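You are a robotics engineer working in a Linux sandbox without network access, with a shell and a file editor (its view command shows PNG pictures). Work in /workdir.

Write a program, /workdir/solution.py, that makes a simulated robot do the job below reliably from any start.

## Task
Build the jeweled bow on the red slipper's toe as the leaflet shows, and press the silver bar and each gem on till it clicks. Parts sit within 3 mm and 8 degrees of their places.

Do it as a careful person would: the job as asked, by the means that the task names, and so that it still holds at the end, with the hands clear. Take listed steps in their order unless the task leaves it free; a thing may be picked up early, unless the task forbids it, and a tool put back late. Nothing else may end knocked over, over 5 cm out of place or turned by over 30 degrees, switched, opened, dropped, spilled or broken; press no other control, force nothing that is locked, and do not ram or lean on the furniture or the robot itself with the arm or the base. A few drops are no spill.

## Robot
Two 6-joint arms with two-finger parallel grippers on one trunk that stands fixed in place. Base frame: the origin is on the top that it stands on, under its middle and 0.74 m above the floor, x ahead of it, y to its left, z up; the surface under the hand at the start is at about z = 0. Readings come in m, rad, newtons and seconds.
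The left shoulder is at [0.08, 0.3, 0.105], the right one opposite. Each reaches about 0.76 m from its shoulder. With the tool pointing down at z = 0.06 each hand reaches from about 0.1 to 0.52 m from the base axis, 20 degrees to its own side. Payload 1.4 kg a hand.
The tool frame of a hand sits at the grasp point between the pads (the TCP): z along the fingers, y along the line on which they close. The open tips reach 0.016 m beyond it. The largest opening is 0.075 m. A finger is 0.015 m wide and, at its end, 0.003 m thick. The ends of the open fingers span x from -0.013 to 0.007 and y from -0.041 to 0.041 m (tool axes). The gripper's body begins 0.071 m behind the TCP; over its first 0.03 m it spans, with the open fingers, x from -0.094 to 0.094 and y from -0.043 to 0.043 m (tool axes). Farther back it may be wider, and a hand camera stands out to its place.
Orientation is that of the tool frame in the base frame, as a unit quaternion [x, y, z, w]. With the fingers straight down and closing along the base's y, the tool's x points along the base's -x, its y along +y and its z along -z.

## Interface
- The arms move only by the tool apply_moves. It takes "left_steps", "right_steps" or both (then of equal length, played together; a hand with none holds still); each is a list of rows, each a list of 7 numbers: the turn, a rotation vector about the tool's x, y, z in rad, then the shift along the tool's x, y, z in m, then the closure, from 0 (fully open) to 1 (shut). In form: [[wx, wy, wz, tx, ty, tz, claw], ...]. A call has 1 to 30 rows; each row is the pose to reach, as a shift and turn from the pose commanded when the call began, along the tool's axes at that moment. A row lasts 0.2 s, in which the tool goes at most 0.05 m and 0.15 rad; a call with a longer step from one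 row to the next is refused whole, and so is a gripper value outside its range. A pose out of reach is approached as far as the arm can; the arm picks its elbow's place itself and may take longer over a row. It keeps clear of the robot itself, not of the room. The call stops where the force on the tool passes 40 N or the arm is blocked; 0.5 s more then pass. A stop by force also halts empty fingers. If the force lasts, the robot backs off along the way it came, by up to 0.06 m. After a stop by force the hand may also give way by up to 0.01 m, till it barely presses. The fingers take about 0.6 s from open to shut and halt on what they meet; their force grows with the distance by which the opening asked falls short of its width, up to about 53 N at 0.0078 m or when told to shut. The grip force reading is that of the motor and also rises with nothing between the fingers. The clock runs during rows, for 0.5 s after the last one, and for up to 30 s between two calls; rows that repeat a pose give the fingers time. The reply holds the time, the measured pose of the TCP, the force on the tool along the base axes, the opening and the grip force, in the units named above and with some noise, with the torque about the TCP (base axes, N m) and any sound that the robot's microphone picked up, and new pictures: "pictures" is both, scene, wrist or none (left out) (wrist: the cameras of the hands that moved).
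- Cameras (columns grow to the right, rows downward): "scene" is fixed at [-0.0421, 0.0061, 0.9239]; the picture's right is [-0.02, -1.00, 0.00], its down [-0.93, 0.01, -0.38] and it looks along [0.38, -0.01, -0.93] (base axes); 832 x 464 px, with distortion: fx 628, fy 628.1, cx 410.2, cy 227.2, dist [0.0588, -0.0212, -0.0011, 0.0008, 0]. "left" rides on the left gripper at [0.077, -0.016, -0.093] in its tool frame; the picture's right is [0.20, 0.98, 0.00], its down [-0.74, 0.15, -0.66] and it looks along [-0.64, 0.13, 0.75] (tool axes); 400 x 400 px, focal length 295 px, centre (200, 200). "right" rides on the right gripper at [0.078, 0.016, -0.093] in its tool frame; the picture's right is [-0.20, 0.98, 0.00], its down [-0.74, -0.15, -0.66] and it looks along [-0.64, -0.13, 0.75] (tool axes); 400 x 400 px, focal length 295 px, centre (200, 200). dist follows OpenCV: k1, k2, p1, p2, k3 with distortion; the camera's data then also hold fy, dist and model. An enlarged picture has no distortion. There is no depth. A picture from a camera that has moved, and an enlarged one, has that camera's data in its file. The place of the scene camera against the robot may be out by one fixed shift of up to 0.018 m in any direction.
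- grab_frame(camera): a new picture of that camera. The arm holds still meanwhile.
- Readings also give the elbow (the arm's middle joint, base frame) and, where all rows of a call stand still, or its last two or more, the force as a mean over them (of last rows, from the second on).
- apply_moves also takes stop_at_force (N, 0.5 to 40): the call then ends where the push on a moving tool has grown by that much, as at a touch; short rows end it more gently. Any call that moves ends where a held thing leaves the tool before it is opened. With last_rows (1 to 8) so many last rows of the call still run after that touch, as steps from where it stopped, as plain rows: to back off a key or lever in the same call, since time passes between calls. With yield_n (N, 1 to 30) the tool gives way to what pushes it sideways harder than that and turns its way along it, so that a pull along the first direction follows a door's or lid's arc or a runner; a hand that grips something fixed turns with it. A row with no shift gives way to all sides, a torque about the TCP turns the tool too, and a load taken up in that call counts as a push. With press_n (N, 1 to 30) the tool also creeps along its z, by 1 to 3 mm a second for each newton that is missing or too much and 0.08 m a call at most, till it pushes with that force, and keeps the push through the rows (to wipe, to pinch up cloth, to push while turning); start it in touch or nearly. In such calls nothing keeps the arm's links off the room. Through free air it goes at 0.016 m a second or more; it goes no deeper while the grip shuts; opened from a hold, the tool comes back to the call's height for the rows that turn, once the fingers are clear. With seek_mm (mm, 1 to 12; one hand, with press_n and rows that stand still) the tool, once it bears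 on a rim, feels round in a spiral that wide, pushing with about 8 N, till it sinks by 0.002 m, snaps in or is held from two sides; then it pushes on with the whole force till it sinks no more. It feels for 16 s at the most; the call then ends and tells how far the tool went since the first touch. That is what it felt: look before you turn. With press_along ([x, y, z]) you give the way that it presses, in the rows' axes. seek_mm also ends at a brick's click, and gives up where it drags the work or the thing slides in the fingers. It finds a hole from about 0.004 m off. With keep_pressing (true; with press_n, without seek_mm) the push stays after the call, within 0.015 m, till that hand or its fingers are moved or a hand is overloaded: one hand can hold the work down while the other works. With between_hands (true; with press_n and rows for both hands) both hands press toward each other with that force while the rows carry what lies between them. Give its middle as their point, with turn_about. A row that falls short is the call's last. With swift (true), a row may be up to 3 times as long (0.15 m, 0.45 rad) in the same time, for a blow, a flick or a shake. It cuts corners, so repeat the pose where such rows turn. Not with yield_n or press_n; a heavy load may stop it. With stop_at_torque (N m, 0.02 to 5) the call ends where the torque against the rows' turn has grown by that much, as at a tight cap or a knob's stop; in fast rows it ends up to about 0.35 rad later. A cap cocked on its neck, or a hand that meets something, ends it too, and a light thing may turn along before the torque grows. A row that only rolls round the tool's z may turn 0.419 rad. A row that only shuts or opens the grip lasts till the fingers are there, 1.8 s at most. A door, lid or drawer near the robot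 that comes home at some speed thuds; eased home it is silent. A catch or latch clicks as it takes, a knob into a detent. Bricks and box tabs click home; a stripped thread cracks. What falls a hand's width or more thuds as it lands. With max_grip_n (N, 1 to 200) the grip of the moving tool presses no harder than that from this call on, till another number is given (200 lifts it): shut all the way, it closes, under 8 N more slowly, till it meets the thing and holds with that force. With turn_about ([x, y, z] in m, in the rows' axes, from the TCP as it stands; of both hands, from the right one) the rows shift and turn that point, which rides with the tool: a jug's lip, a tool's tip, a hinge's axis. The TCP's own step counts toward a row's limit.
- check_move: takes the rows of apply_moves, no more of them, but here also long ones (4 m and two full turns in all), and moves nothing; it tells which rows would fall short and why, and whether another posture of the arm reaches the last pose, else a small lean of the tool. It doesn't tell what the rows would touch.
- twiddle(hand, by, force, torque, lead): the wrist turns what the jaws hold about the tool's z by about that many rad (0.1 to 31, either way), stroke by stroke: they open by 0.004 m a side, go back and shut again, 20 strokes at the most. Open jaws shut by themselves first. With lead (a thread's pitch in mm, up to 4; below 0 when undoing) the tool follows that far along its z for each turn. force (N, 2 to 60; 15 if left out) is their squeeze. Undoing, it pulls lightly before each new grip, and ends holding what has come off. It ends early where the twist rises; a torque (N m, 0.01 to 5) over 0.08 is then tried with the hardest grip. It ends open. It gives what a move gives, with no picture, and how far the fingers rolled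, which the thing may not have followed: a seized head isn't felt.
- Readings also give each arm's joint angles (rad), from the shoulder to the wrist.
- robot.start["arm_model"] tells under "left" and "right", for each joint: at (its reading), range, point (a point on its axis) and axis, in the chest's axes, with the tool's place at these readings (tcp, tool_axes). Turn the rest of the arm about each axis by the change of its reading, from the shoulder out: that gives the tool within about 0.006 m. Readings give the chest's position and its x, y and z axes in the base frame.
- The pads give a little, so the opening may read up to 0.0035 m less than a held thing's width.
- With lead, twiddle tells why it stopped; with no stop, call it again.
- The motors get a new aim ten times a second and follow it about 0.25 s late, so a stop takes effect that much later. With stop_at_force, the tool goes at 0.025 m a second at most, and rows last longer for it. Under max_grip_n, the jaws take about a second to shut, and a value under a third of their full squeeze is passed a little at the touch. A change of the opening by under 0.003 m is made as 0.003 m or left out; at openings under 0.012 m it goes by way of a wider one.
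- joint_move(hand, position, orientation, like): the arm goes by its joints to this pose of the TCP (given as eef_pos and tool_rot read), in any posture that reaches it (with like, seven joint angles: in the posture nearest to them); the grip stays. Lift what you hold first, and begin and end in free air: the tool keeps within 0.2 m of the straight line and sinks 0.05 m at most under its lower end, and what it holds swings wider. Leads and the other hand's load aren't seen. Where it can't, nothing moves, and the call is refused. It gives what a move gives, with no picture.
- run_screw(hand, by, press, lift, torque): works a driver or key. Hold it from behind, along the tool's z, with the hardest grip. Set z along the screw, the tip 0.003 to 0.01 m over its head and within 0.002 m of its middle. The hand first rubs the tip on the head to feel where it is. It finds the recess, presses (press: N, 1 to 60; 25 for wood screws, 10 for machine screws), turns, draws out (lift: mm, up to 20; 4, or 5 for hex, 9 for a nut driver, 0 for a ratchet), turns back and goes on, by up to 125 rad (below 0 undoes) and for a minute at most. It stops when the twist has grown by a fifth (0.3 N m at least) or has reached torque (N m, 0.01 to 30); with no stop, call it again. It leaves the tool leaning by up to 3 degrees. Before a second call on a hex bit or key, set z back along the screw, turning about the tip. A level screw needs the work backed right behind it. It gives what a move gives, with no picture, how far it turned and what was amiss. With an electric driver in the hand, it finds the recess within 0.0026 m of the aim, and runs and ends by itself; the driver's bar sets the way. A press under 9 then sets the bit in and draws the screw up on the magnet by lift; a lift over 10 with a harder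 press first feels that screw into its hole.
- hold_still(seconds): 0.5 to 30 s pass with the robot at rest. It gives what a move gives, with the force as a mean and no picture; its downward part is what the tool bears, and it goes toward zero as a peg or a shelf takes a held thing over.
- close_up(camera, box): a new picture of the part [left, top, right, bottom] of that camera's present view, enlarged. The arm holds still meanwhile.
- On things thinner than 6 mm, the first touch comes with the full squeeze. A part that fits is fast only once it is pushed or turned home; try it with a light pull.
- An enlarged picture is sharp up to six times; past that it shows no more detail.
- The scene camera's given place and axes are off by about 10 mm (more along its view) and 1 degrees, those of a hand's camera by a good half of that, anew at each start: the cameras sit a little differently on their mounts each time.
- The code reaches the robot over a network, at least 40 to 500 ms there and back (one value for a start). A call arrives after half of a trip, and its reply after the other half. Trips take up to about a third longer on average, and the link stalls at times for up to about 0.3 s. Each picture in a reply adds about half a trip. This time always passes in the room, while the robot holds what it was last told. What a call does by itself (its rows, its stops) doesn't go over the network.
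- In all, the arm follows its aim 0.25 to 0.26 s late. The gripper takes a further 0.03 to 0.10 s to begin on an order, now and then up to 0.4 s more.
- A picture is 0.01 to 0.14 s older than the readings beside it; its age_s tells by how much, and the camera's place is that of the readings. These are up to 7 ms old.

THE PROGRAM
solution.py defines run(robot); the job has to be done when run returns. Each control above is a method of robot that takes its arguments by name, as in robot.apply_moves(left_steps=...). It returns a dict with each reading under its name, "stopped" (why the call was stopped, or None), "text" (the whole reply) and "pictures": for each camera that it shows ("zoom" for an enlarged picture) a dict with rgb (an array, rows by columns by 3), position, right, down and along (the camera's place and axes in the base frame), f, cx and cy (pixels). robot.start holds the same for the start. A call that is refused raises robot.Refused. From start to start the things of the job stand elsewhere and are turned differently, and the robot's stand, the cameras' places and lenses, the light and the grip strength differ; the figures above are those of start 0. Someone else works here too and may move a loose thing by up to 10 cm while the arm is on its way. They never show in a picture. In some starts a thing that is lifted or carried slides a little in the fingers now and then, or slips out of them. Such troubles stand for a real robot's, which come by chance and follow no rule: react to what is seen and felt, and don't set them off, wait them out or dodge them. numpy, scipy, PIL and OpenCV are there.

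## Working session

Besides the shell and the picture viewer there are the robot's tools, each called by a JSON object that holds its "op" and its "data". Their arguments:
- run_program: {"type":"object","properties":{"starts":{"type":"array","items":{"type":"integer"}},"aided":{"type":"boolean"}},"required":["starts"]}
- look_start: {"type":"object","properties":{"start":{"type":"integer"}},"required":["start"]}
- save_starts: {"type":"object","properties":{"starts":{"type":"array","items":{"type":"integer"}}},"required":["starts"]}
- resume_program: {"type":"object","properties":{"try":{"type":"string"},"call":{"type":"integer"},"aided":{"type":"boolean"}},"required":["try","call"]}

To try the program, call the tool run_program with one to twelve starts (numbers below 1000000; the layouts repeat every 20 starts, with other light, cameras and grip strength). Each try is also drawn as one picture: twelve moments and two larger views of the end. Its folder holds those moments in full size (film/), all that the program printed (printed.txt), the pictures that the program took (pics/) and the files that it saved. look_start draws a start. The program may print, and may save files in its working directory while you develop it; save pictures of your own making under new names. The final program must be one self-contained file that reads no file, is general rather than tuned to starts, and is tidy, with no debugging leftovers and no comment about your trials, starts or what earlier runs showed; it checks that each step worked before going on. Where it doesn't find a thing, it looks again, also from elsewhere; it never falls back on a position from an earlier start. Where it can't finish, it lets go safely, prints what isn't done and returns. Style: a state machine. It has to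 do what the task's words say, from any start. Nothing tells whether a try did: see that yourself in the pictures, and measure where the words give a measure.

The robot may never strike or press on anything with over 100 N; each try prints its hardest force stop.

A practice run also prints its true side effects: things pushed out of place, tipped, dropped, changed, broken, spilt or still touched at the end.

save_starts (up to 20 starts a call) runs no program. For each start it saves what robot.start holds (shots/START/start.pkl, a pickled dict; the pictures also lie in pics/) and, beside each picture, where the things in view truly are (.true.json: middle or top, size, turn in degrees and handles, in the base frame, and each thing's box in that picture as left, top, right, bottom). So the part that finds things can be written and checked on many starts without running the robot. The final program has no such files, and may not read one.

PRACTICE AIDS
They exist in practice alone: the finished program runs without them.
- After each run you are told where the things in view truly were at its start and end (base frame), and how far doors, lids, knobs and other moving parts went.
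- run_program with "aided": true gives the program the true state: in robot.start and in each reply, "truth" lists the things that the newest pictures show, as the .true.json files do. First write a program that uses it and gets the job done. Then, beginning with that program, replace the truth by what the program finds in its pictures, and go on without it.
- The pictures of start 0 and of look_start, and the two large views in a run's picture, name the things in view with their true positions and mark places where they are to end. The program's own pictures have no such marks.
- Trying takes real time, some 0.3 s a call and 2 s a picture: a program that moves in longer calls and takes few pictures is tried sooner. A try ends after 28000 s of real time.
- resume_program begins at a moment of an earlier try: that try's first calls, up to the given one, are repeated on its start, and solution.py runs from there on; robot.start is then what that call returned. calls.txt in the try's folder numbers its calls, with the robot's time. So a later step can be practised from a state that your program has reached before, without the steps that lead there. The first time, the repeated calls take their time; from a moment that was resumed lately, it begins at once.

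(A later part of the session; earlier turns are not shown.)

```bash
cd /workdir && wc -l src/*.py dev/hook.py
```

```text
    93 src/a_base.py
    83 src/b_kin.py
   188 src/c_shapes.py
   254 src/d_track.py
    83 src/e_find.py
   100 src/f_world.py
   382 src/g_arm.py
   261 src/h_see.py
   223 src/i_plan.py
   399 src/j_job.py
   124 dev/hook.py
  2190 total
```

```bash
cd /workdir && cat src/a_base.py src/b_kin.py src/c_shapes.py
```

```text
import numpy as np
import cv2
from scipy.spatial import ConvexHull
from scipy.spatial.transform import Rotation

MM = 1e-3
DEG = np.pi / 180
UP = np.array([0.0, 0.0, 1.0])
COMPASS = np.array([(np.cos(a), np.sin(a)) for a in np.arange(0, 360, 10) * DEG])


# ---------------------------------------------------------------- rigid motions

def unit(v):
    v = np.asarray(v, float)
    return v / np.maximum(np.linalg.norm(v, axis=-1, keepdims=True), 1e-12)


def wrap(a, period=2 * np.pi):
    return (a + period / 2) % period - period / 2


def rot(v):
    return Rotation.from_rotvec(np.array(v, float)).as_matrix()


def rotvec(R):
    return Rotation.from_matrix(R).as_rotvec()


def frame(R=None, p=(0, 0, 0)):
    T = np.eye(4)
    if R is not None:
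        T[:3, :3] = R
    T[:3, 3] = p
    return T


def flat(x, y, z=0.0, yaw=0.0):
    return frame(rot([0, 0, yaw]), (x, y, z))


def inv(T):
    return frame(T[:3, :3].T, -T[:3, :3].T @ T[:3, 3])


def carry(T, X):
    return np.asarray(X) @ T[:3, :3].T + T[:3, 3]


def shifted(T, d):
    return frame(T[:3, :3], T[:3, 3] + d)


def step(x):
    """The motion with rotation vector x[:3] and shift x[3:]."""
    return frame(rot(x[:3]), x[3:])


def unstep(T):
    return np.r_[rotvec(T[:3, :3]), T[:3, 3]]


def adjoint(T):
    """Takes a small step in the axes of T into the axes in which T is given."""
    A = np.kron(np.eye(2), T[:3, :3])
    A[3:, :3] = np.cross(T[:3, 3], T[:3, :3].T).T
    return A


def between(A, B, s):
    R = A[:3, :3] @ rot(s * rotvec(A[:3, :3].T @ B[:3, :3]))
    return frame(R, A[:3, 3] + s * (B[:3, 3] - A[:3, 3]))


def apart(A, B):
    """Distance and angle between two poses."""
    x = unstep(inv(A) @ B)
    return np.linalg.norm(x[3:]), np.linalg.norm(x[:3])


def grid(*axes):
    """Every combination of the values on these axes, one in a row."""
    return np.stack(np.meshgrid(*axes, indexing="ij"), -1).reshape(-1, len(axes))


def yaw_of(T):
    return np.arctan2(T[1, 0], T[0, 0])


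def tilt_of(T):
    return np.arccos(np.clip(T[2, 2], -1, 1))


# ---------------------------------------------------------------- kinematics

JOINTS = [0, 1, 3, 4, 5, 6]


class Chain:
    """One arm: base swivel, three pitch joints, wrist swing and wrist roll."""

    def __init__(self, start, side):
        model = start["arm_model"][side]
        chest = frame(np.array(start["chest axes"], float).T, start["chest position"])
        self.at = np.array(model["at"])[JOINTS]
        self.range = np.array(model["range"])[JOINTS]
        self.point = carry(chest, np.array(model["point"])[JOINTS])
        self.axis = unit(np.array(model["axis"])[JOINTS] @ chest[:3, :3].T)
        self.home = chest @ frame(rot(rotvec(np.array(model["tool_axes"]).T)), model["tcp"])
        p, a = self.point, self.axis
        self.base = p[0]
        along = np.linalg.lstsq(np.c_[a[4], -a[5]], p[5] - p[4], rcond=None)[0]
        wrist = p[4] + along[0] * a[4]
        self.wrist = carry(inv(self.home), wrist)
        out = unit((wrist - self.base) * [1, 1, 0])
        plane = [np.array([(x - self.base) @ out, x[2]]) for x in (p[1], p[2], p[3], wrist)]
        self.shoulder = plane[0]
        self.links = np.linalg.norm(np.diff(plane, axis=0), axis=1)
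        self.zero = self._angles(self.home[None])[0]
        probe = np.array([self.forward(self.at + d) for d in 0.01 * np.eye(6)])
        self.sign = np.sign(np.diag(self._angles(probe) - self.zero))

    def frames(self, q):
        """How each link has moved from the model's posture."""
        T, out = np.eye(4), []
        for R, p in zip(rot(self.axis * (q - self.at)[:, None]), self.point):
            T = T @ frame(R, p - R @ p)
            out.append(T)
        return out

    def forward(self, q):
        return self.frames(q)[-1] @ self.home

    def axes(self, q):
        moved = self.frames(q)
        return (np.array([T[:3, :3] @ a for T, a in zip(moved, self.axis)]),
                np.array([carry(T, p) for T, p in zip(moved, self.point)]))

    def jacobian(self, q, at):
        """Turn (rows 0 to 2) and shift of the point `at` for each joint, in base axes."""
        a, p = self.axes(q)
        return np.vstack([a.T, np.cross(a, at - p).T])

    def _angles(self, T):
        x, z = T[:, :3, 0], T[:, :3, 2]
        wrist = T[:, :3, :3] @ self.wrist + T[:, :3, 3]
        out = unit((wrist - self.base) * [1, 1, 0])
        side = np.cross(UP, out)
        swing = np.sum(z * side, 1)
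        link = unit(z - swing[:, None] * side)
        ahead = np.cross(side, link)
        roll = np.arctan2(np.sum(np.cross(ahead, x) * z, 1), np.sum(ahead * x, 1))
        upper, fore, last = self.links
        r = np.sum((wrist - last * link - self.base) * out, 1) - self.shoulder[0]
        h = wrist[:, 2] - last * link[:, 2] - self.shoulder[1]
        with np.errstate(invalid="ignore"):
            bend = np.arccos((r * r + h * h - upper ** 2 - fore ** 2) / (2 * upper * fore))
        first = np.arctan2(r, h) - np.arctan2(fore * np.sin(bend), upper + fore * np.cos(bend))
        third = np.arctan2(np.sum(link * out, 1), link[:, 2]) % (2 * np.pi)
        return np.c_[np.arctan2(out[:, 1], out[:, 0]), first, bend, third - first - bend,
                     np.arcsin(np.clip(swing, -1, 1)), roll]

    def inverse(self, T):
        """Joint angles (elbow up) for one pose or a stack of poses; nan out of reach."""
        T = np.asarray(T)
        q = self.at + self.sign * (self._angles(T.reshape(-1, 4, 4)) - self.zero)
        return q.reshape(T.shape[:-2] + (6,))

    def margin(self, T):
        """How far the nearest joint is from its stop at these poses; negative out of reach."""
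        q = self.inverse(T)
        room = np.minimum(q - self.range[:, 0], self.range[:, 1] - q)
        room[..., 2] -= 0.3
        return np.nan_to_num(room.min(-1), nan=-1.0)


# ---------------------------------------------------------------- shapes

# Shares of red, green and blue in each surface, with the board's grey as white.
TINTS = {
    "board": (0.333, 0.333, 0.333), "pad": (0.354, 0.333, 0.313), "wood": (0.44, 0.33, 0.23),
    "silver": (0.34, 0.328, 0.332), "paper": (0.35, 0.33, 0.32), "finger": (0.34, 0.33, 0.33),
    "red": (0.69, 0.16, 0.15), "gold": (0.556, 0.403, 0.041), "blue": (0.09, 0.29, 0.62),
    "green": (0.06, 0.68, 0.26), "other": (0.333, 0.333, 0.333),
}
PAINT = {name: i for i, name in enumerate(TINTS)}
TINT = np.array(list(TINTS.values()))


class Shape:
    """Convex pieces, each given as (corners in mm, paint) or (corners, paint, False) if its
    outline is too rough to be measured. `gloss` is the height in mm of side faces that mirror
    their background when they are seen aslant."""

    def __init__(self, pieces, gloss=0):
        self.gloss = gloss * MM
        planes, ends, faces, owner, self.first, self.corners = [], [], [], [], [], []
        for k, piece in enumerate(pieces):
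            X = np.asarray(piece[0], float) * MM
            hull = ConvexHull(X)
            keep = np.unique(np.round(hull.equations * [1, 1, 1, 1e3], 3), axis=0, return_index=True)[1]
            self.first.append(len(planes))
            self.corners.append(X[hull.vertices])
            planes.extend(hull.equations[keep])
            for i, others in enumerate(hull.neighbors if len(piece) == 2 else []):
                for c, j in enumerate(others):
                    n, m = hull.equations[i, :3], hull.equations[j, :3]
                    if j > i and n @ m < 0.9999:
                        a, b = X[np.delete(hull.simplices[i], c)]
                        cuts = np.linspace(a, b, int(np.linalg.norm(b - a) / 0.012) + 2)
                        for pair in zip(cuts, cuts[1:]):
                            ends.append(pair)
                            faces.append((n, m))
                            owner.append(k)
        self.planes = np.array(planes)
        self.paint = np.array([PAINT[piece[1]] for piece in pieces])
        self.ends = np.array(ends).reshape(-1, 2, 3)
        self.faces = np.array(faces).reshape(-1, 2, 3)
        self.owner = np.array(owner, int)
        self.points = np.vstack(self.corners)
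        self.low, self.high = self.points.min(0), self.points.max(0)
        self.middle = (self.low + self.high) / 2

    def cast(self, eye, rays):
        """Where each ray first meets the shape (in ray lengths) and the paint there."""
        gap = self.planes[:, :3] @ eye + self.planes[:, 3]
        rate = rays @ self.planes[:, :3].T
        t = -gap / np.where(np.abs(rate) < 1e-12, 1e-12, rate)
        enter = np.maximum.reduceat(np.where(rate <= -1e-12, t, 0.0), self.first, axis=1)
        leave = np.minimum.reduceat(np.where(rate > -1e-12, t, np.inf), self.first, axis=1)
        enter[enter >= leave] = np.inf
        return enter.min(1), self.paint[enter.argmin(1)]

    def distance(self, X):
        """A lower bound on how far each point is from the shape; negative inside."""
        out = np.maximum(self.low - X, X - self.high).max(1)
        near = out < 0.04
        gaps = X[near] @ self.planes[:, :3].T + self.planes[:, 3]
        out[near] = np.maximum(out[near], np.maximum.reduceat(gaps, self.first, axis=1).min(1))
        return out


def prism(outline, low, high):
    return [(x, y, z) for x, y in outline for z in (low, high)]


def block(x0, x1, y0, y1, z0, z1):
    return prism([(x0, y0), (x1, y0), (x1, y1), (x0, y1)], z0, z1)


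def ring(x, y, radius, z, sides=20):
    a = np.arange(sides) * 2 * np.pi / sides
    return [(x + radius * c, y + radius * s, z) for c, s in zip(np.cos(a), np.sin(a))]


def mirrored(points):
    return [(p[0], -p[1], *p[2:]) for p in points]


def rounded(outline, radii):
    """A convex outline with its corners rounded."""
    P, out = np.array(outline, float), []
    for before, p, after, r in zip(np.roll(P, 1, 0), P, np.roll(P, -1, 0), radii):
        u, v = unit(before - p), unit(after - p)
        centre = p + unit(u + v) * r / np.sqrt((1 - u @ v) / 2)
        a, b = (p + w * ((centre - p) @ w) - centre for w in (u, v))
        out += [centre + r * unit(a + s * (b - a)) for s in np.linspace(0, 1, 5)] if r else [p]
    return out


def bow_shape(waist, length, width, thickness, paint):
    wing = prism(rounded([(waist, 17), (width, length), (-width, length), (-waist, 17)], [0, 4, 4, 0]),
                 0, thickness)
    return Shape([(block(-waist, waist, -17, 17, 0, thickness), paint), (wing, paint), (mirrored(wing), paint)],
                 gloss=thickness)


def ribbon_shape():
    halves = [prism(o, 0, 5) for o in ([(-4, 0), (-4, 17), (-44, 40), (-41, 27), (-12, 2)],
                                       [(-4, 0), (-4, 5), (-41, 27), (-52, 20), (-12, 0)])]
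    pieces = [block(-4, 12, -17, 17, 0, 5)] + halves + [mirrored(h) for h in halves]
    return Shape([(p, "blue") for p in pieces], gloss=5)


def bar_shape():
    """Its sides mirror what lies under it, so they are drawn in under its upper rim."""
    rim = prism(rounded([(10, 45.7), (-10, 45.7), (-10, -45.7), (10, -45.7)], [4] * 4), 4.3, 5.3)
    pieces = [rim + block(-5, 5, -39, 39, 0, 0), block(-9.6, 9.6, -9.6, 9.6, 5.3, 8)]
    for y, r in ((19.4, 8.6), (37.2, 8.1)):
        pieces += [ring(0, s * y, r, 5.3) + ring(0, s * y, r, 8) for s in (1, -1)]
    return Shape([(p, "silver") for p in pieces])


def round_gem_shape(r, paint):
    levels = [(r - 1.3, 0), (r, 1.3), (r, 8.5), (0.82 * r, 10.9), (0.5 * r, 12.5)]
    return Shape([(sum((ring(0, 0, a, z, 12) for a, z in levels), []), paint)])


def square_gem_shape():
    levels = [(6.7, 0), (8, 1.3), (8, 8.5), (6.6, 10.9), (4, 12.5)]
    return Shape([(sum((block(-a, a, -a, a, z, z) for a, z in levels), []), "red")])


def holder_pieces():
    """The blocks around the slipper and the rails on which the flat parts lie."""
    blocks = [block(-61.8, -32.2, 44.8, 54.4, 12, 27.9), block(45.5, 84.8, 33.7, 43.4, 12, 27.9)]
    rails = [block(x0, x1, y - 3, y + 3, 12, 20) for x0, x1, y in (
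        (-85, -33, 103), (-85, -33, 147), (53, 77, 160), (53, 77, 220), (63, 87, -160), (63, 87, -220))]
    rails += [block(x - 3, x + 3, 213, 227, 12, 20) for x in (-20, -80)]
    return [(b, "wood") for b in blocks + [mirrored(b) for b in blocks]] + [(r, "wood", False) for r in rails]


def board_shape():
    return Shape([(block(-119.75, 119.75, -279.75, 279.75, 11.2, 11.6), "board"),
                  (block(-119.75, 119.75, -279.75, 279.75, 0, 11.2), "wood", False),
                  (block(-104.7, 4.7, -254.7, -95.3, 14.7, 14.9), "pad"),
                  (block(-104.5, 4.5, -254.5, -95.5, 11.6, 14.7), "board", False)] + holder_pieces())


def slipper_shape():
    """In the frame of the plate's top, midway between the pins."""
    def vamp(x, half, top):
        return [(x, s * half * a, z) for s in (1, -1)
                for a, z in ((1, -50), (1, (top - 50) / 2), (0.8, top - 0.2 * (top + 50)), (0.35, top))]

    def walls(x, half, top):
        return block(x, x, -half, half, -50, top)

    toe = vamp(-51, 6, -35) + vamp(-43, 19, -26) + vamp(-26, 30, -16) + vamp(-6, 38, -8) + vamp(18, 41, -4)
    waist = vamp(18, 41, -4) + walls(45, 37, -6) + walls(100, 32, -3)
    heel = walls(100, 32, -3) + walls(140, 27, 11) + walls(163, 19, 15) + walls(176, 7, 16)
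    pins = [ring(0, y, 2.5, 0) + ring(0, y, 2.5, 20.5) + ring(0, y, 1.2, 22) for y in (11, -11)]
    return Shape([(toe, "red", False), (waist, "other", False), (heel, "other", False),
                  (block(-10.8, 10.8, -18, 18, -14, -0.3), "silver")] + [(p, "silver") for p in pins])


def leaflet_shape():
    """In the frame of the middle of its lower edge; it leans back along x."""
    side = [(0, 2), (3, 0), (186.5, 262.5), (183.5, 264.5)]
    return Shape([([(x, y, z) for x, z in side for y in (-210, 210)], "paper")])


def finger_shape(side):
    """In the tool's axes, with its pad at y = 0 and its back toward `side`."""
    cuts = [block(a, b, side * inner, side * outer, z, z) for z, a, b, inner, outer in (
        (16, -5.6, 5.4, 0, 2.8), (2.3, -17.7, 5.5, 0, 5.2), (-11.2, -29.4, 5.5, 0.76, 7.6),
        (-45, -59.7, 7.2, 2.8, 20), (-53, -94, 9, 2.8, 25), (-64, -94, 9, 2.8, 25))]
    pieces = [(a + b, "finger") for a, b in zip(cuts, cuts[1:])]
    return Shape(pieces[:3] + [piece + (False,) for piece in pieces[3:]])


def hand_parts(width):
    return [(FINGERS[0], flat(0, width / 2)), (FINGERS[1], flat(0, -width / 2)), (PALM, np.eye(4))]


FINGERS = finger_shape(1), finger_shape(-1)
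PALM = Shape([(block(-96, 12, -45, 45, -101, -54), "finger", False)])
HOLDERS = Shape(holder_pieces())
LEAFLET = leaflet_shape()
TABLE = Shape([(block(-300, 900, -900, 1200, -30, 0), "wood", False)])
BOARD = board_shape()
SLIPPER = slipper_shape()
```

```bash
cd /workdir && cat src/d_track.py src/e_find.py src/f_world.py
```

```text
# ---------------------------------------------------------------- measuring outlines

class View:
    """A picture; `pose` is where the robot says that its camera is."""

    def __init__(self, picture):
        self.rgb = np.asarray(picture["rgb"], np.float32)
        self.f = float(picture["f"])
        self.centre = np.array([picture["cx"], picture["cy"]], float) - 0.5
        self.size = np.array(self.rgb.shape[1::-1])
        axes = np.array([picture["right"], picture["down"], picture["along"]], float).T
        self.pose = frame(rot(rotvec(axes)), picture["position"])
        self.level = float(np.median(self.rgb))
        self.set_white(np.ones(3))

    def set_white(self, white):
        self.white, self.cache = white, {}

    def features(self, blur):
        """Shares of red, green and blue and the logarithm of the brightness."""
        if blur not in self.cache:
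            c = cv2.GaussianBlur(self.rgb, (0, 0), blur) / self.white.astype(np.float32) + 5
            total = c.sum(2, keepdims=True)
            self.cache[blur] = np.dstack([c / total, np.log(total)])
        return self.cache[blur]

    def project(self, X):
        return self.centre + self.f * X[..., :2] / np.maximum(X[..., 2:], 1e-6)

    def rays(self, uv):
        uv = np.asarray(uv, float)
        return np.concatenate([(uv - self.centre) / self.f, np.ones(uv.shape[:-1] + (1,))], -1)

    def holds(self, uv, border=0):
        return np.all((uv >= border) & (uv <= self.size - 1 - border), -1)


def sample(image, uv):
    uv = uv.astype(np.float32)
    return cv2.remap(image, uv[..., 0], uv[..., 1], cv2.INTER_LINEAR, borderMode=cv2.BORDER_REPLICATE)


def cast(scene, rays):
    """First hits of camera rays on a list of (shape, pose in the camera's frame)."""
    depth, paint = np.full(len(rays), np.inf), np.full(len(rays), PAINT["other"])
    for shape, T in scene:
        t, p = shape.cast(inv(T)[:3, 3], rays @ T[:3, :3])
        nearer = t < depth
        depth[nearer], paint[nearer] = t[nearer], p[nearer]
    return depth, paint


def contrast_table():
    """For each pair of paints: how the features should step, how they are weighed, and
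    whether the step may go either way."""
    n = len(TINT)
    change, weight, either = np.zeros((n, n, 4)), np.zeros((n, n, 4)), np.zeros((n, n), bool)
    change[..., :3] = TINT[:, None] - TINT[None]
    weight[np.linalg.norm(change, axis=2) > 0.08, :3] = 1

    def by_brightness(a, b, amount, tint=0.0):
        for i, j, s in ((PAINT[a], PAINT[b], 1), (PAINT[b], PAINT[a], -1)):
            change[i, j, 3], weight[i, j] = s * amount, (tint, tint, tint, 0.2)

    for name in ("board", "pad", "wood", "paper", "other", "silver"):
        by_brightness("finger", name, -0.8)
    by_brightness("pad", "board", 0.18, tint=1.0)
    by_brightness("silver", "board", 0.2)
    by_brightness("silver", "pad", 0.2)
    for name in ("board", "pad"):
        either[PAINT["silver"], PAINT[name]] = either[PAINT[name], PAINT["silver"]] = True
    for name in TINTS:
        if name != "finger":
            weight[PAINT["other"], PAINT[name]] = weight[PAINT[name], PAINT["other"]] = 0
    return change, weight, either


CHANGE, WEIGHT, EITHER = contrast_table()


class Outline:
    """Points on the visible outline of `parts`, (shape, pose in the frame T) each."""

    def __init__(self, view, T, parts, others, count=250, gap=3.0):
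        scene = [(s, T @ P) for s, P in parts] + list(others)
        ends, out, paint, part, sides = [], [], [], [], []
        for k, (shape, P) in enumerate(parts):
            C = T @ P
            slant = np.einsum("efk,ek->ef", shape.faces, unit(inv(C)[:3, 3] - shape.ends[:, 0]))
            low, high, glossy = slant.min(1), slant.max(1), shape.gloss > 0
            level = np.abs(shape.faces[..., 2]).max(1) > 0.99
            crease = glossy & level & (low > 0) & (low < 0.36)
            rim = crease | (low <= 0) & (high > 0.14 * glossy)
            sides.append(shape.gloss * np.c_[low * crease, high * (high < 0.45)][rim])
            ends.append(carry(C, shape.ends[rim]))
            out.append(shape.faces[rim].sum(1) @ C[:3, :3].T)
            paint.append(shape.paint[shape.owner[rim]])
            part.append(np.full(rim.sum(), k))
        ends, out, paint, part, sides = map(np.concatenate, (ends, out, paint, part, sides))
        uv = view.project(ends)
        length = np.linalg.norm(uv[:, 1] - uv[:, 0], axis=1)
        seen = (ends[..., 2].min(1) > 0.02) & view.holds(uv.mean(1), -length[:, None] / 2)
        run = np.r_[0, np.cumsum(length * seen)]
        spacing = max(2.0, run[-1] / (3 * count))
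        at = np.arange(spacing / 2, run[-1], spacing)
        e = np.searchsorted(run, at, side="right") - 1
        X = ends[e, 0] + ((at - run[e]) / length[e])[:, None] * (ends[e, 1] - ends[e, 0])
        along = unit(uv[e, 1] - uv[e, 0])
        n = np.c_[along[:, 1], -along[:, 0]]
        plane = np.cross(ends[e, 0], ends[e, 1])
        n *= np.sign(np.sum(plane[:, :2] * n, 1) * np.sum(plane * out[e], 1))[:, None]
        u, inner = view.project(X), paint[e]
        keep = view.holds(u, 4)
        X, u, n, inner, part = X[keep], u[keep], n[keep], inner[keep], part[e][keep]
        sides = sides[e][keep] * view.f / X[:, 2:]
        beyond = u + 1.1 * sides[:, :1] * n
        depth, found = cast(scene, view.rays(np.vstack([u - gap * n, u - 0.1 * n, beyond + 0.1 * n, beyond + gap * n])))
        depth, found = depth.reshape(4, -1), found.reshape(4, -1)
        outer = found[3]
        keep = ((found[0] == inner) & (depth[1] > X[:, 2] - 0.004) & (depth[2] > X[:, 2] - 0.0005)
                & (found[2] != inner) & (TINT_GAP[found[2], outer] < 0.08) & WEIGHT[inner, outer].any(1))
        keep = np.flatnonzero(keep)
        keep = keep[np.linspace(0, len(keep) - 1, min(len(keep), count)).astype(int)]
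        self.view, self.T = view, T
        self.X, self.u, self.n = carry(inv(T), X[keep]), u[keep], n[keep]
        self.inner, self.outer, self.part = inner[keep], outer[keep], part[keep]
        self.leeway = np.where(sides[keep].max(1) > 3, 0.6 * sides[keep].max(1), np.inf)
        self.weight = WEIGHT[self.inner, self.outer]
        self.change = CHANGE[self.inner, self.outer] * self.weight

    def jacobian(self, T):
        """The points in the picture, and how they move with a small step of the frame T."""
        C = carry(T, self.X)
        D = np.zeros((len(C), 2, 3))
        D[:, 0, 0] = D[:, 1, 1] = 1
        D[:, :, 2] = -C[:, :2] / C[:, 2:]
        D = (D * (self.view.f / C[:, 2])[:, None, None]) @ T[:3, :3]
        return self.view.project(C), np.concatenate([np.cross(self.X[:, None], D), D], 2)

    def likeness(self, jump):
        """How well steps in the features (points by trials by 4) match: about 1 if they do."""
        size = np.linalg.norm(self.change, axis=1)[:, None]
        jump = jump * self.weight[:, None] / size[..., None]
        share = np.einsum("ptk,pk->pt", jump, self.change / size)
        astray = np.sqrt(np.maximum(np.sum(jump * jump, 2) - share ** 2, 0))
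        either = EITHER[self.inner, self.outer][:, None]
        return np.where(either, np.abs(share), share) - 1.2 * astray

    def snap(self, reach):
        """Finds each point's edge in the picture, within `reach` px along its normal."""
        view, w = self.view, 6
        s = np.arange(-2 * int(reach + 1) - w - 6, 2 * int(reach + 1) + w + 7) / 2
        uv = self.u[:, None] + s[:, None] * self.n[:, None]
        total = np.cumsum(sample(view.features(0.6), uv), 1)
        jump = (total[:, w:-w - 1] - total[:, :-2 * w - 1] - total[:, 2 * w + 1:] + total[:, w + 1:-w]) / w
        where = s[w + 1:-w]
        like = self.likeness(jump) * view.holds(uv[:, w + 1:-w], 2)
        peak = np.zeros_like(like, bool)
        peak[:, 5:-5] = (like[:, 5:-5] >= like[:, 4:-6]) & (like[:, 5:-5] >= like[:, 6:-4])
        merit = np.minimum(like, 1.0) * peak * (np.abs(where) < self.leeway[:, None]) / (1 + (where / reach) ** 2)
        best, rows = merit.argmax(1), np.arange(len(merit))
        self.found = merit[rows, best] > 0.18
        a, b = TINT[self.inner], TINT[self.outer]
        swap = (np.linalg.norm(a - 1 / 3, axis=1) < np.linalg.norm(b - 1 / 3, axis=1))[:, None]
        plain = unit(np.where(swap, a, b))
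        channel = (a - b) - plain * np.sum((a - b) * plain, 1, keepdims=True)
        channel = np.where(self.weight[:, 3:] > 0, np.sign(jump[rows, best, 3:]), channel)
        level = np.einsum("psk,pk->ps", sample(view.rgb, uv) / view.white, channel)
        near = np.clip(best, 5, len(where) - 6)[:, None] + w + 1 + np.arange(-4, 5)
        slope = np.maximum(level[rows[:, None], near - 1] - level[rows[:, None], near + 1], 1e-6) ** 2
        self.edge = self.u + self.n * (np.sum(slope * s[near], 1) / slope.sum(1))[:, None]
        glare = sample(view.rgb, self.u[:, None] + np.array([[-3], [3]]) * self.n[:, None]).min(2).max(1) > 248
        self.excused = np.isfinite(self.leeway) | glare & (self.weight[:, 3] > 0)


TINT_GAP = np.linalg.norm(TINT[:, None] - TINT[None], axis=2)


class Fit:
    """A measured pose: the share of the outline and the number of its points that were found, and
    the information that they give on a step of the pose."""

    def __init__(self, T, share=0.0, points=0, information=np.zeros((6, 6)), outlines=()):
        self.T, self.share, self.points = T, share, points
        self.information, self.outlines = information, outlines
        self.merit = share - 12 / max(points, 1)


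def spread(turn, shift):
    """The prior of a pose: columns are its independent errors, from sizes in degrees and mm."""
    return np.diag(np.r_[np.broadcast_to(turn, 3) * DEG, np.broadcast_to(shift, 3) * MM])


def search(view, T, prior, parts, others):
    """The error within the prior at which the outline matches best, by shrinking random trials."""
    rng = np.random.default_rng(0)
    z, scatter = np.zeros(prior.shape[1]), np.eye(prior.shape[1]) * 1.2
    for _ in range(7):
        P = T @ step(prior @ z)
        line = Outline(view, P, parts, others, count=140)
        if len(line.X) < 8:
            break
        J = line.jacobian(P)[1] @ prior
        size = np.sqrt(np.mean(np.sum(np.einsum("pk,pkz->pz", line.n, J @ scatter) ** 2, 1)))
        if size < 1.5:
            break
        trials = rng.standard_normal((900, len(z))) @ scatter.T
        trials[0] = 0
        uv = line.u[:, None] + np.einsum("pkz,tz->ptk", J, trials)
        blur = 1.0 if size < 6 else 2.0 if size < 14 else 3.5
        image, across = view.features(blur), line.n[:, None] * (1 + 1.4 * blur)
        like = line.likeness(sample(image, uv - across) - sample(image, uv + across))
        score = np.mean(np.clip(like, 0, 0.8) * view.holds(uv), 0) - 0.002 * np.sum((z + trials) ** 2, 1)
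        best = trials[np.argsort(-score)[:25]]
        z = z + best[0]
        around = best - best[0]
        scatter = np.linalg.cholesky(0.5 * around.T @ around / len(best) + 0.03 * scatter @ scatter.T)
    return z


def measure(views, T, prior, parts, others=(), wide=True):
    """Fits the pose T (in the camera's frame) that carries `parts` to pictures from one place. Blur
    may swell or shrink a whole outline a little; that is fitted along and then dropped."""
    z = search(views[0], T, prior, parts, others) if wide else np.zeros(prior.shape[1])
    P, lines, swell = T @ step(prior @ z), [], 0.0
    rounds = [(views[:1], 7), (views[:1], 4)] + [(views, 5)] * (len(views) > 1) + [(views, 3)]
    for some, reach in rounds:
        lines = [line for line in (Outline(v, P, parts, others) for v in some) if len(line.X)]
        if not lines:
            return Fit(T)
        for line in lines:
            line.snap(reach)
        for loose in (0.5 * reach, 0.3 * reach, 0.9, 0.9):
            information, pull = np.diag([0.0] * 6 + [1]), np.zeros(7)
            for line in lines:
                u, J = line.jacobian(P)
                scale = MM * line.view.f / carry(P, line.X)[:, 2]
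                J = np.c_[np.einsum("pk,pkx->px", line.n, J), np.hypot(0.25, 0.08 * scale)]
                miss, noise = np.sum(line.n * (line.edge - u), 1), np.hypot(0.4, 0.06 * scale)
                line.miss = miss - swell * J[:, 6]
                line.good = line.found & (np.abs(line.miss) < 3 * noise)
                weight = line.found / (1 + (line.miss / (2 * noise * loose)) ** 2) ** 2 / noise ** 2
                weight *= min(1.0, 50 / max(line.found.sum(), 1))
                information += J.T @ (J * weight[:, None])
                pull += J.T @ (weight * miss)
            swell, share = pull[6] / information[6, 6], information[:6, 6] / information[6, 6]
            information, pull = information[:6, :6] - np.outer(share, information[6, :6]), pull[:6] - share * pull[6]
            z = z + np.linalg.solve(prior.T @ information @ prior + np.eye(len(z)), prior.T @ pull - z)
            P = T @ step(prior @ z)
    good = sum(line.good.sum() for line in lines)
    missing = sum(np.sum(~line.good & ~line.excused) for line in lines)
    return Fit(P, good / max(good + missing, 1), good, information, lines)


# ---------------------------------------------------------------- finding things anywhere

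def resemblance(view, paint, blur):
    """For each pixel, how much it looks like the paint: 0 to 1."""
    shares = view.features(blur)[..., :3]
    warmth = shares[..., 0] - shares[..., 2]
    if paint == "wood":
        return np.clip((warmth - 0.05) / 0.08, 0, 1) * (warmth < 0.38)
    if paint in ("board", "paper"):
        bright = view.features(blur)[..., 3] > np.log(1.0 if paint == "board" else 1.6) + np.log(view.level)
        return np.clip(2 - np.linalg.norm(shares - TINT[PAINT[paint]], axis=2) / 0.05, 0, 1) * bright
    return np.clip(2 - np.linalg.norm(shares - TINT[PAINT[paint]], axis=2) / 0.12, 0, 1)


def best_place(view, T, marks, places):
    """The place (x, y, yaw, in the frame T of the camera's) at which the marks, points for each
    paint, fall best on their colours; and that score, 0 to 1."""
    score = np.zeros(len(places))
    c, s = np.cos(places[:, 2:]), np.sin(places[:, 2:])
    for paint, X in marks:
        image = np.pad(resemblance(view, paint, 2.0), 1)
        there = np.stack([places[:, :1] + c * X[:, 0] - s * X[:, 1],
                          places[:, 1:2] + s * X[:, 0] + c * X[:, 1], 0 * c + X[:, 2]], -1)
        uv = np.clip(view.project(carry(T, there)) + 1.5, 0, view.size + 1).astype(int)
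        score += image[uv[..., 1], uv[..., 0]].mean(1) / len(marks)
    x, y, yaw = places[score.argmax()]
    return flat(x, y, 0, yaw), score.max()


def top_points(scene, paint, count, reach=(0.14, 0.3)):
    """Points of that paint on the things of the scene, as seen from high above."""
    above = frame(np.diag([1.0, -1, -1]), (0, 0, 5))
    xy = grid(*(np.arange(-r, r, 0.006) for r in reach))
    rays = np.c_[xy / 5, np.ones(len(xy))]
    depth, found = cast([(shape, above @ T) for shape, T in scene], rays)
    X = carry(above, (rays * np.minimum(depth, 9)[:, None])[found == PAINT[paint]])
    return X[np.random.default_rng(0).permutation(len(X))[:count]]


def balance(view, T, scene):
    """Takes the board's grey as white, if enough of it is in view."""
    uv = grid(*(np.linspace(4, n - 5, 36) for n in view.size))
    paint = cast([(shape, T @ P) for shape, P in scene], view.rays(uv))[1]
    colours = sample(view.rgb, uv[None])[0]
    for name in ("board", "pad"):
        seen = colours[(paint == PAINT[name]) & (colours.max(1) < 253) & (colours.sum(1) > 120)]
        if len(seen) >= 30:
            white = np.median(seen / seen.sum(1, keepdims=True), 0) / TINT[PAINT[name]]
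            if np.abs(white / view.white - 1).max() < 0.25:
                view.set_white(white)
            return


def find_board(view, kit):
    """The board's pose in the frame of the scene camera; `kit` is what should lie on it."""
    pixels = view.rgb.reshape(-1, 3)
    pixels = pixels[pixels.max(1) < 253]
    white = pixels[np.argsort(pixels.min(1))[-len(pixels) // 20:]].mean(0)
    view.set_white(3 * white / white.sum() * [0.96, 1, 1.04])
    scene = kit + [(TABLE, np.eye(4))]
    marks = [(paint, top_points(scene, paint, 30)) for paint in ("red", "gold", "blue", "board", "wood")]
    places = grid(np.arange(0.15, 0.6, 0.015), np.arange(-0.5, 0.5, 0.015), np.arange(-180, 180, 6) * DEG)
    T = inv(view.pose) @ best_place(view, inv(view.pose), marks, places)[0]
    fit = Fit(T)
    for prior in (spread((1, 1, 2.5), (10, 10, 10)), spread(1, 4)):
        balance(view, fit.T, scene)
        fit = measure([view], fit.T, prior, scene)
    return fit


def find_leaflet(view, T, others):
    """The leaflet's pose in the board's frame, which is at T in the camera's."""
    face = grid([0.004, 0.015, 0.05], np.linspace(-0.2, 0.2, 11))
    marks = [("paper", np.c_[face[:, 0] * 0.7, face[:, 1], face[:, 0] + 0.002]),
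             ("wood", np.vstack([grid([-0.005, -0.012], np.linspace(-0.2, 0.2, 9), [0]),
                                 grid([-0.005, 0.02], [-0.23, -0.22, 0.22, 0.23], [0])]))]
    places = grid(np.arange(0.13, 0.22, 0.004), np.arange(-0.3, 0.3, 0.008), np.arange(-12, 13, 1.5) * DEG)
    place = best_place(view, T, marks, places)[0]
    others = [(shape, T @ P) for shape, P in others]
    fit = measure([view], T @ place, spread((0, 0, 1), (3, 8, 0)), [(LEAFLET, np.eye(4))], others)
    fit.T = inv(T) @ fit.T
    return fit

# ---------------------------------------------------------------- what is where

class Trouble(Exception):
    """A step did not work as it should."""


class Kind:
    """A sort of part: its shape and colour, in how many turns it fits its seat, how far it goes
    down once it has met its pins or socket, and whether it clicks there."""

    def __init__(self, name, shape, paint, turns, depth, clicks=False):
        self.name, self.shape, self.paint = name, shape, paint
        self.turns, self.depth, self.clicks = turns, depth * MM, clicks
        self.gem = name.endswith("gem")
        self.symmetries = np.array([flat(0, 0, 0, 2 * np.pi * k / turns) for k in range(turns)])


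RIBBON = Kind("ribbon", ribbon_shape(), "blue", 1, 22)
LARGE_BOW = Kind("large bow", bow_shape(13, 60, 29, 7, "red"), "red", 2, 17)
SMALL_BOW = Kind("small bow", bow_shape(12, 50, 20, 6, "gold"), "gold", 2, 10)
BAR = Kind("silver bar", bar_shape(), "silver", 2, 4, clicks=True)
RED_GEM = Kind("red gem", square_gem_shape(), "red", 4, 2.5, clicks=True)
GREEN_GEM = Kind("green gem", round_gem_shape(7, "green"), "green", 12, 2.5, clicks=True)
BLUE_GEM = Kind("blue gem", round_gem_shape(6.5, "blue"), "blue", 12, 2.5, clicks=True)

# The leaflet's steps: the part, and its seat across and above the slipper's plate in mm.
STEPS = [(RIBBON, 0, 0), (LARGE_BOW, 0, 5), (SMALL_BOW, 0, 12), (BAR, 0, 18), (RED_GEM, 0, 23.5),
         (GREEN_GEM, 19.4, 23.5), (GREEN_GEM, -19.4, 23.5), (BLUE_GEM, 37.2, 23.5), (BLUE_GEM, -37.2, 23.5)]


class Thing:
    """A part. T is its pose in the board's frame, or None while it is held or lost; `sure` tells
    whether that pose was measured from near by, `level` whether it lies flat on what bears it, and
    `sights` are the outlines seen of it there."""

    def __init__(self, kind, T=None):
        self.kind, self.shape, self.T = kind, kind.shape, T
        self.sure, self.level, self.seated, self.sights = False, True, False, []

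    def middle(self):
        return carry(self.T, self.shape.middle)

    def guess(self, T):
        self.T, self.sure, self.level, self.sights = T, False, False, []


class World:
    """Everything but the robot, in the board's frame: x toward the heel, z up from the table.
    It begins with the kit as its holders lay it out."""

    def __init__(self):
        self.base = None
        self.plate = flat(-0.062, 0, 0.062)
        self.leaflet = flat(0.15, 0)
        self.things = [Thing(RIBBON, flat(-0.045, 0.125, 0.02)), Thing(LARGE_BOW, flat(0.065, 0.19, 0.02)),
                       Thing(SMALL_BOW, flat(0.075, -0.19, 0.02)), Thing(BAR, flat(-0.05, 0.22, 0.02, np.pi / 2))]
        self.things += [Thing(kind) for kind, _, _ in STEPS if kind.gem]

    def fixed(self):
        return [(BOARD, np.eye(4)), (TABLE, np.eye(4))]

    def stack(self, without=()):
        return [(SLIPPER, self.plate)] + [(t.shape, t.T) for t in self.things if t.seated and t not in without]

    def loose(self, without=()):
        return [(t.shape, t.T) for t in self.things if t.T is not None and not t.seated and t not in without]

    def scene(self, without=()):
        return self.fixed() + self.stack(without) + self.loose(without) + [(LEAFLET, self.leaflet)]

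    def move_stack(self, plate):
        for thing in self.things:
            if thing.seated:
                thing.T = plate @ inv(self.plate) @ thing.T
        self.plate = plate

    def seat(self, step_number):
        kind, across, above = STEPS[step_number]
        return self.plate @ flat(0, across * MM, above * MM)

    def clearance(self, X, radius, without=()):
        """How near the balls at X (any number of sets of them) come to anything."""
        scene = self.scene(without) + [(LEAFLET, self.leaflet @ flat(0, y)) for y in (-0.13, 0.13)]
        gaps = np.min([shape.distance(carry(inv(T), X.reshape(-1, 3))) for shape, T in scene], 0)
        return (gaps.reshape(X.shape[:-1]) - radius).min(-1)

    def floor(self, X, scene=None):
        """The height of the table, the board or else of these things at these points."""
        eye = np.array([0, 0, 50.0])
        rays = np.atleast_2d(X) * [1, 1, 0] - eye
        return 50 * (1 - cast([(shape, shifted(T, -eye)) for shape, T in scene or self.fixed()], rays)[0])

    def support(self, thing):
        """The height at which a flat part would lie if it were level, and whether it would stay so."""
        X = grid(*[np.arange(-0.06, 0.061, 0.002)] * 2, [0.0048])
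        X = carry(thing.T, X[thing.shape.distance(X) < 0])
        heights = self.floor(X, self.scene([thing]))
        reach = (X[heights > heights.max() - 0.0005] - X.mean(0))[:, :2] @ COMPASS.T
        return heights.max(), reach.max(0).min() > 0.002
```

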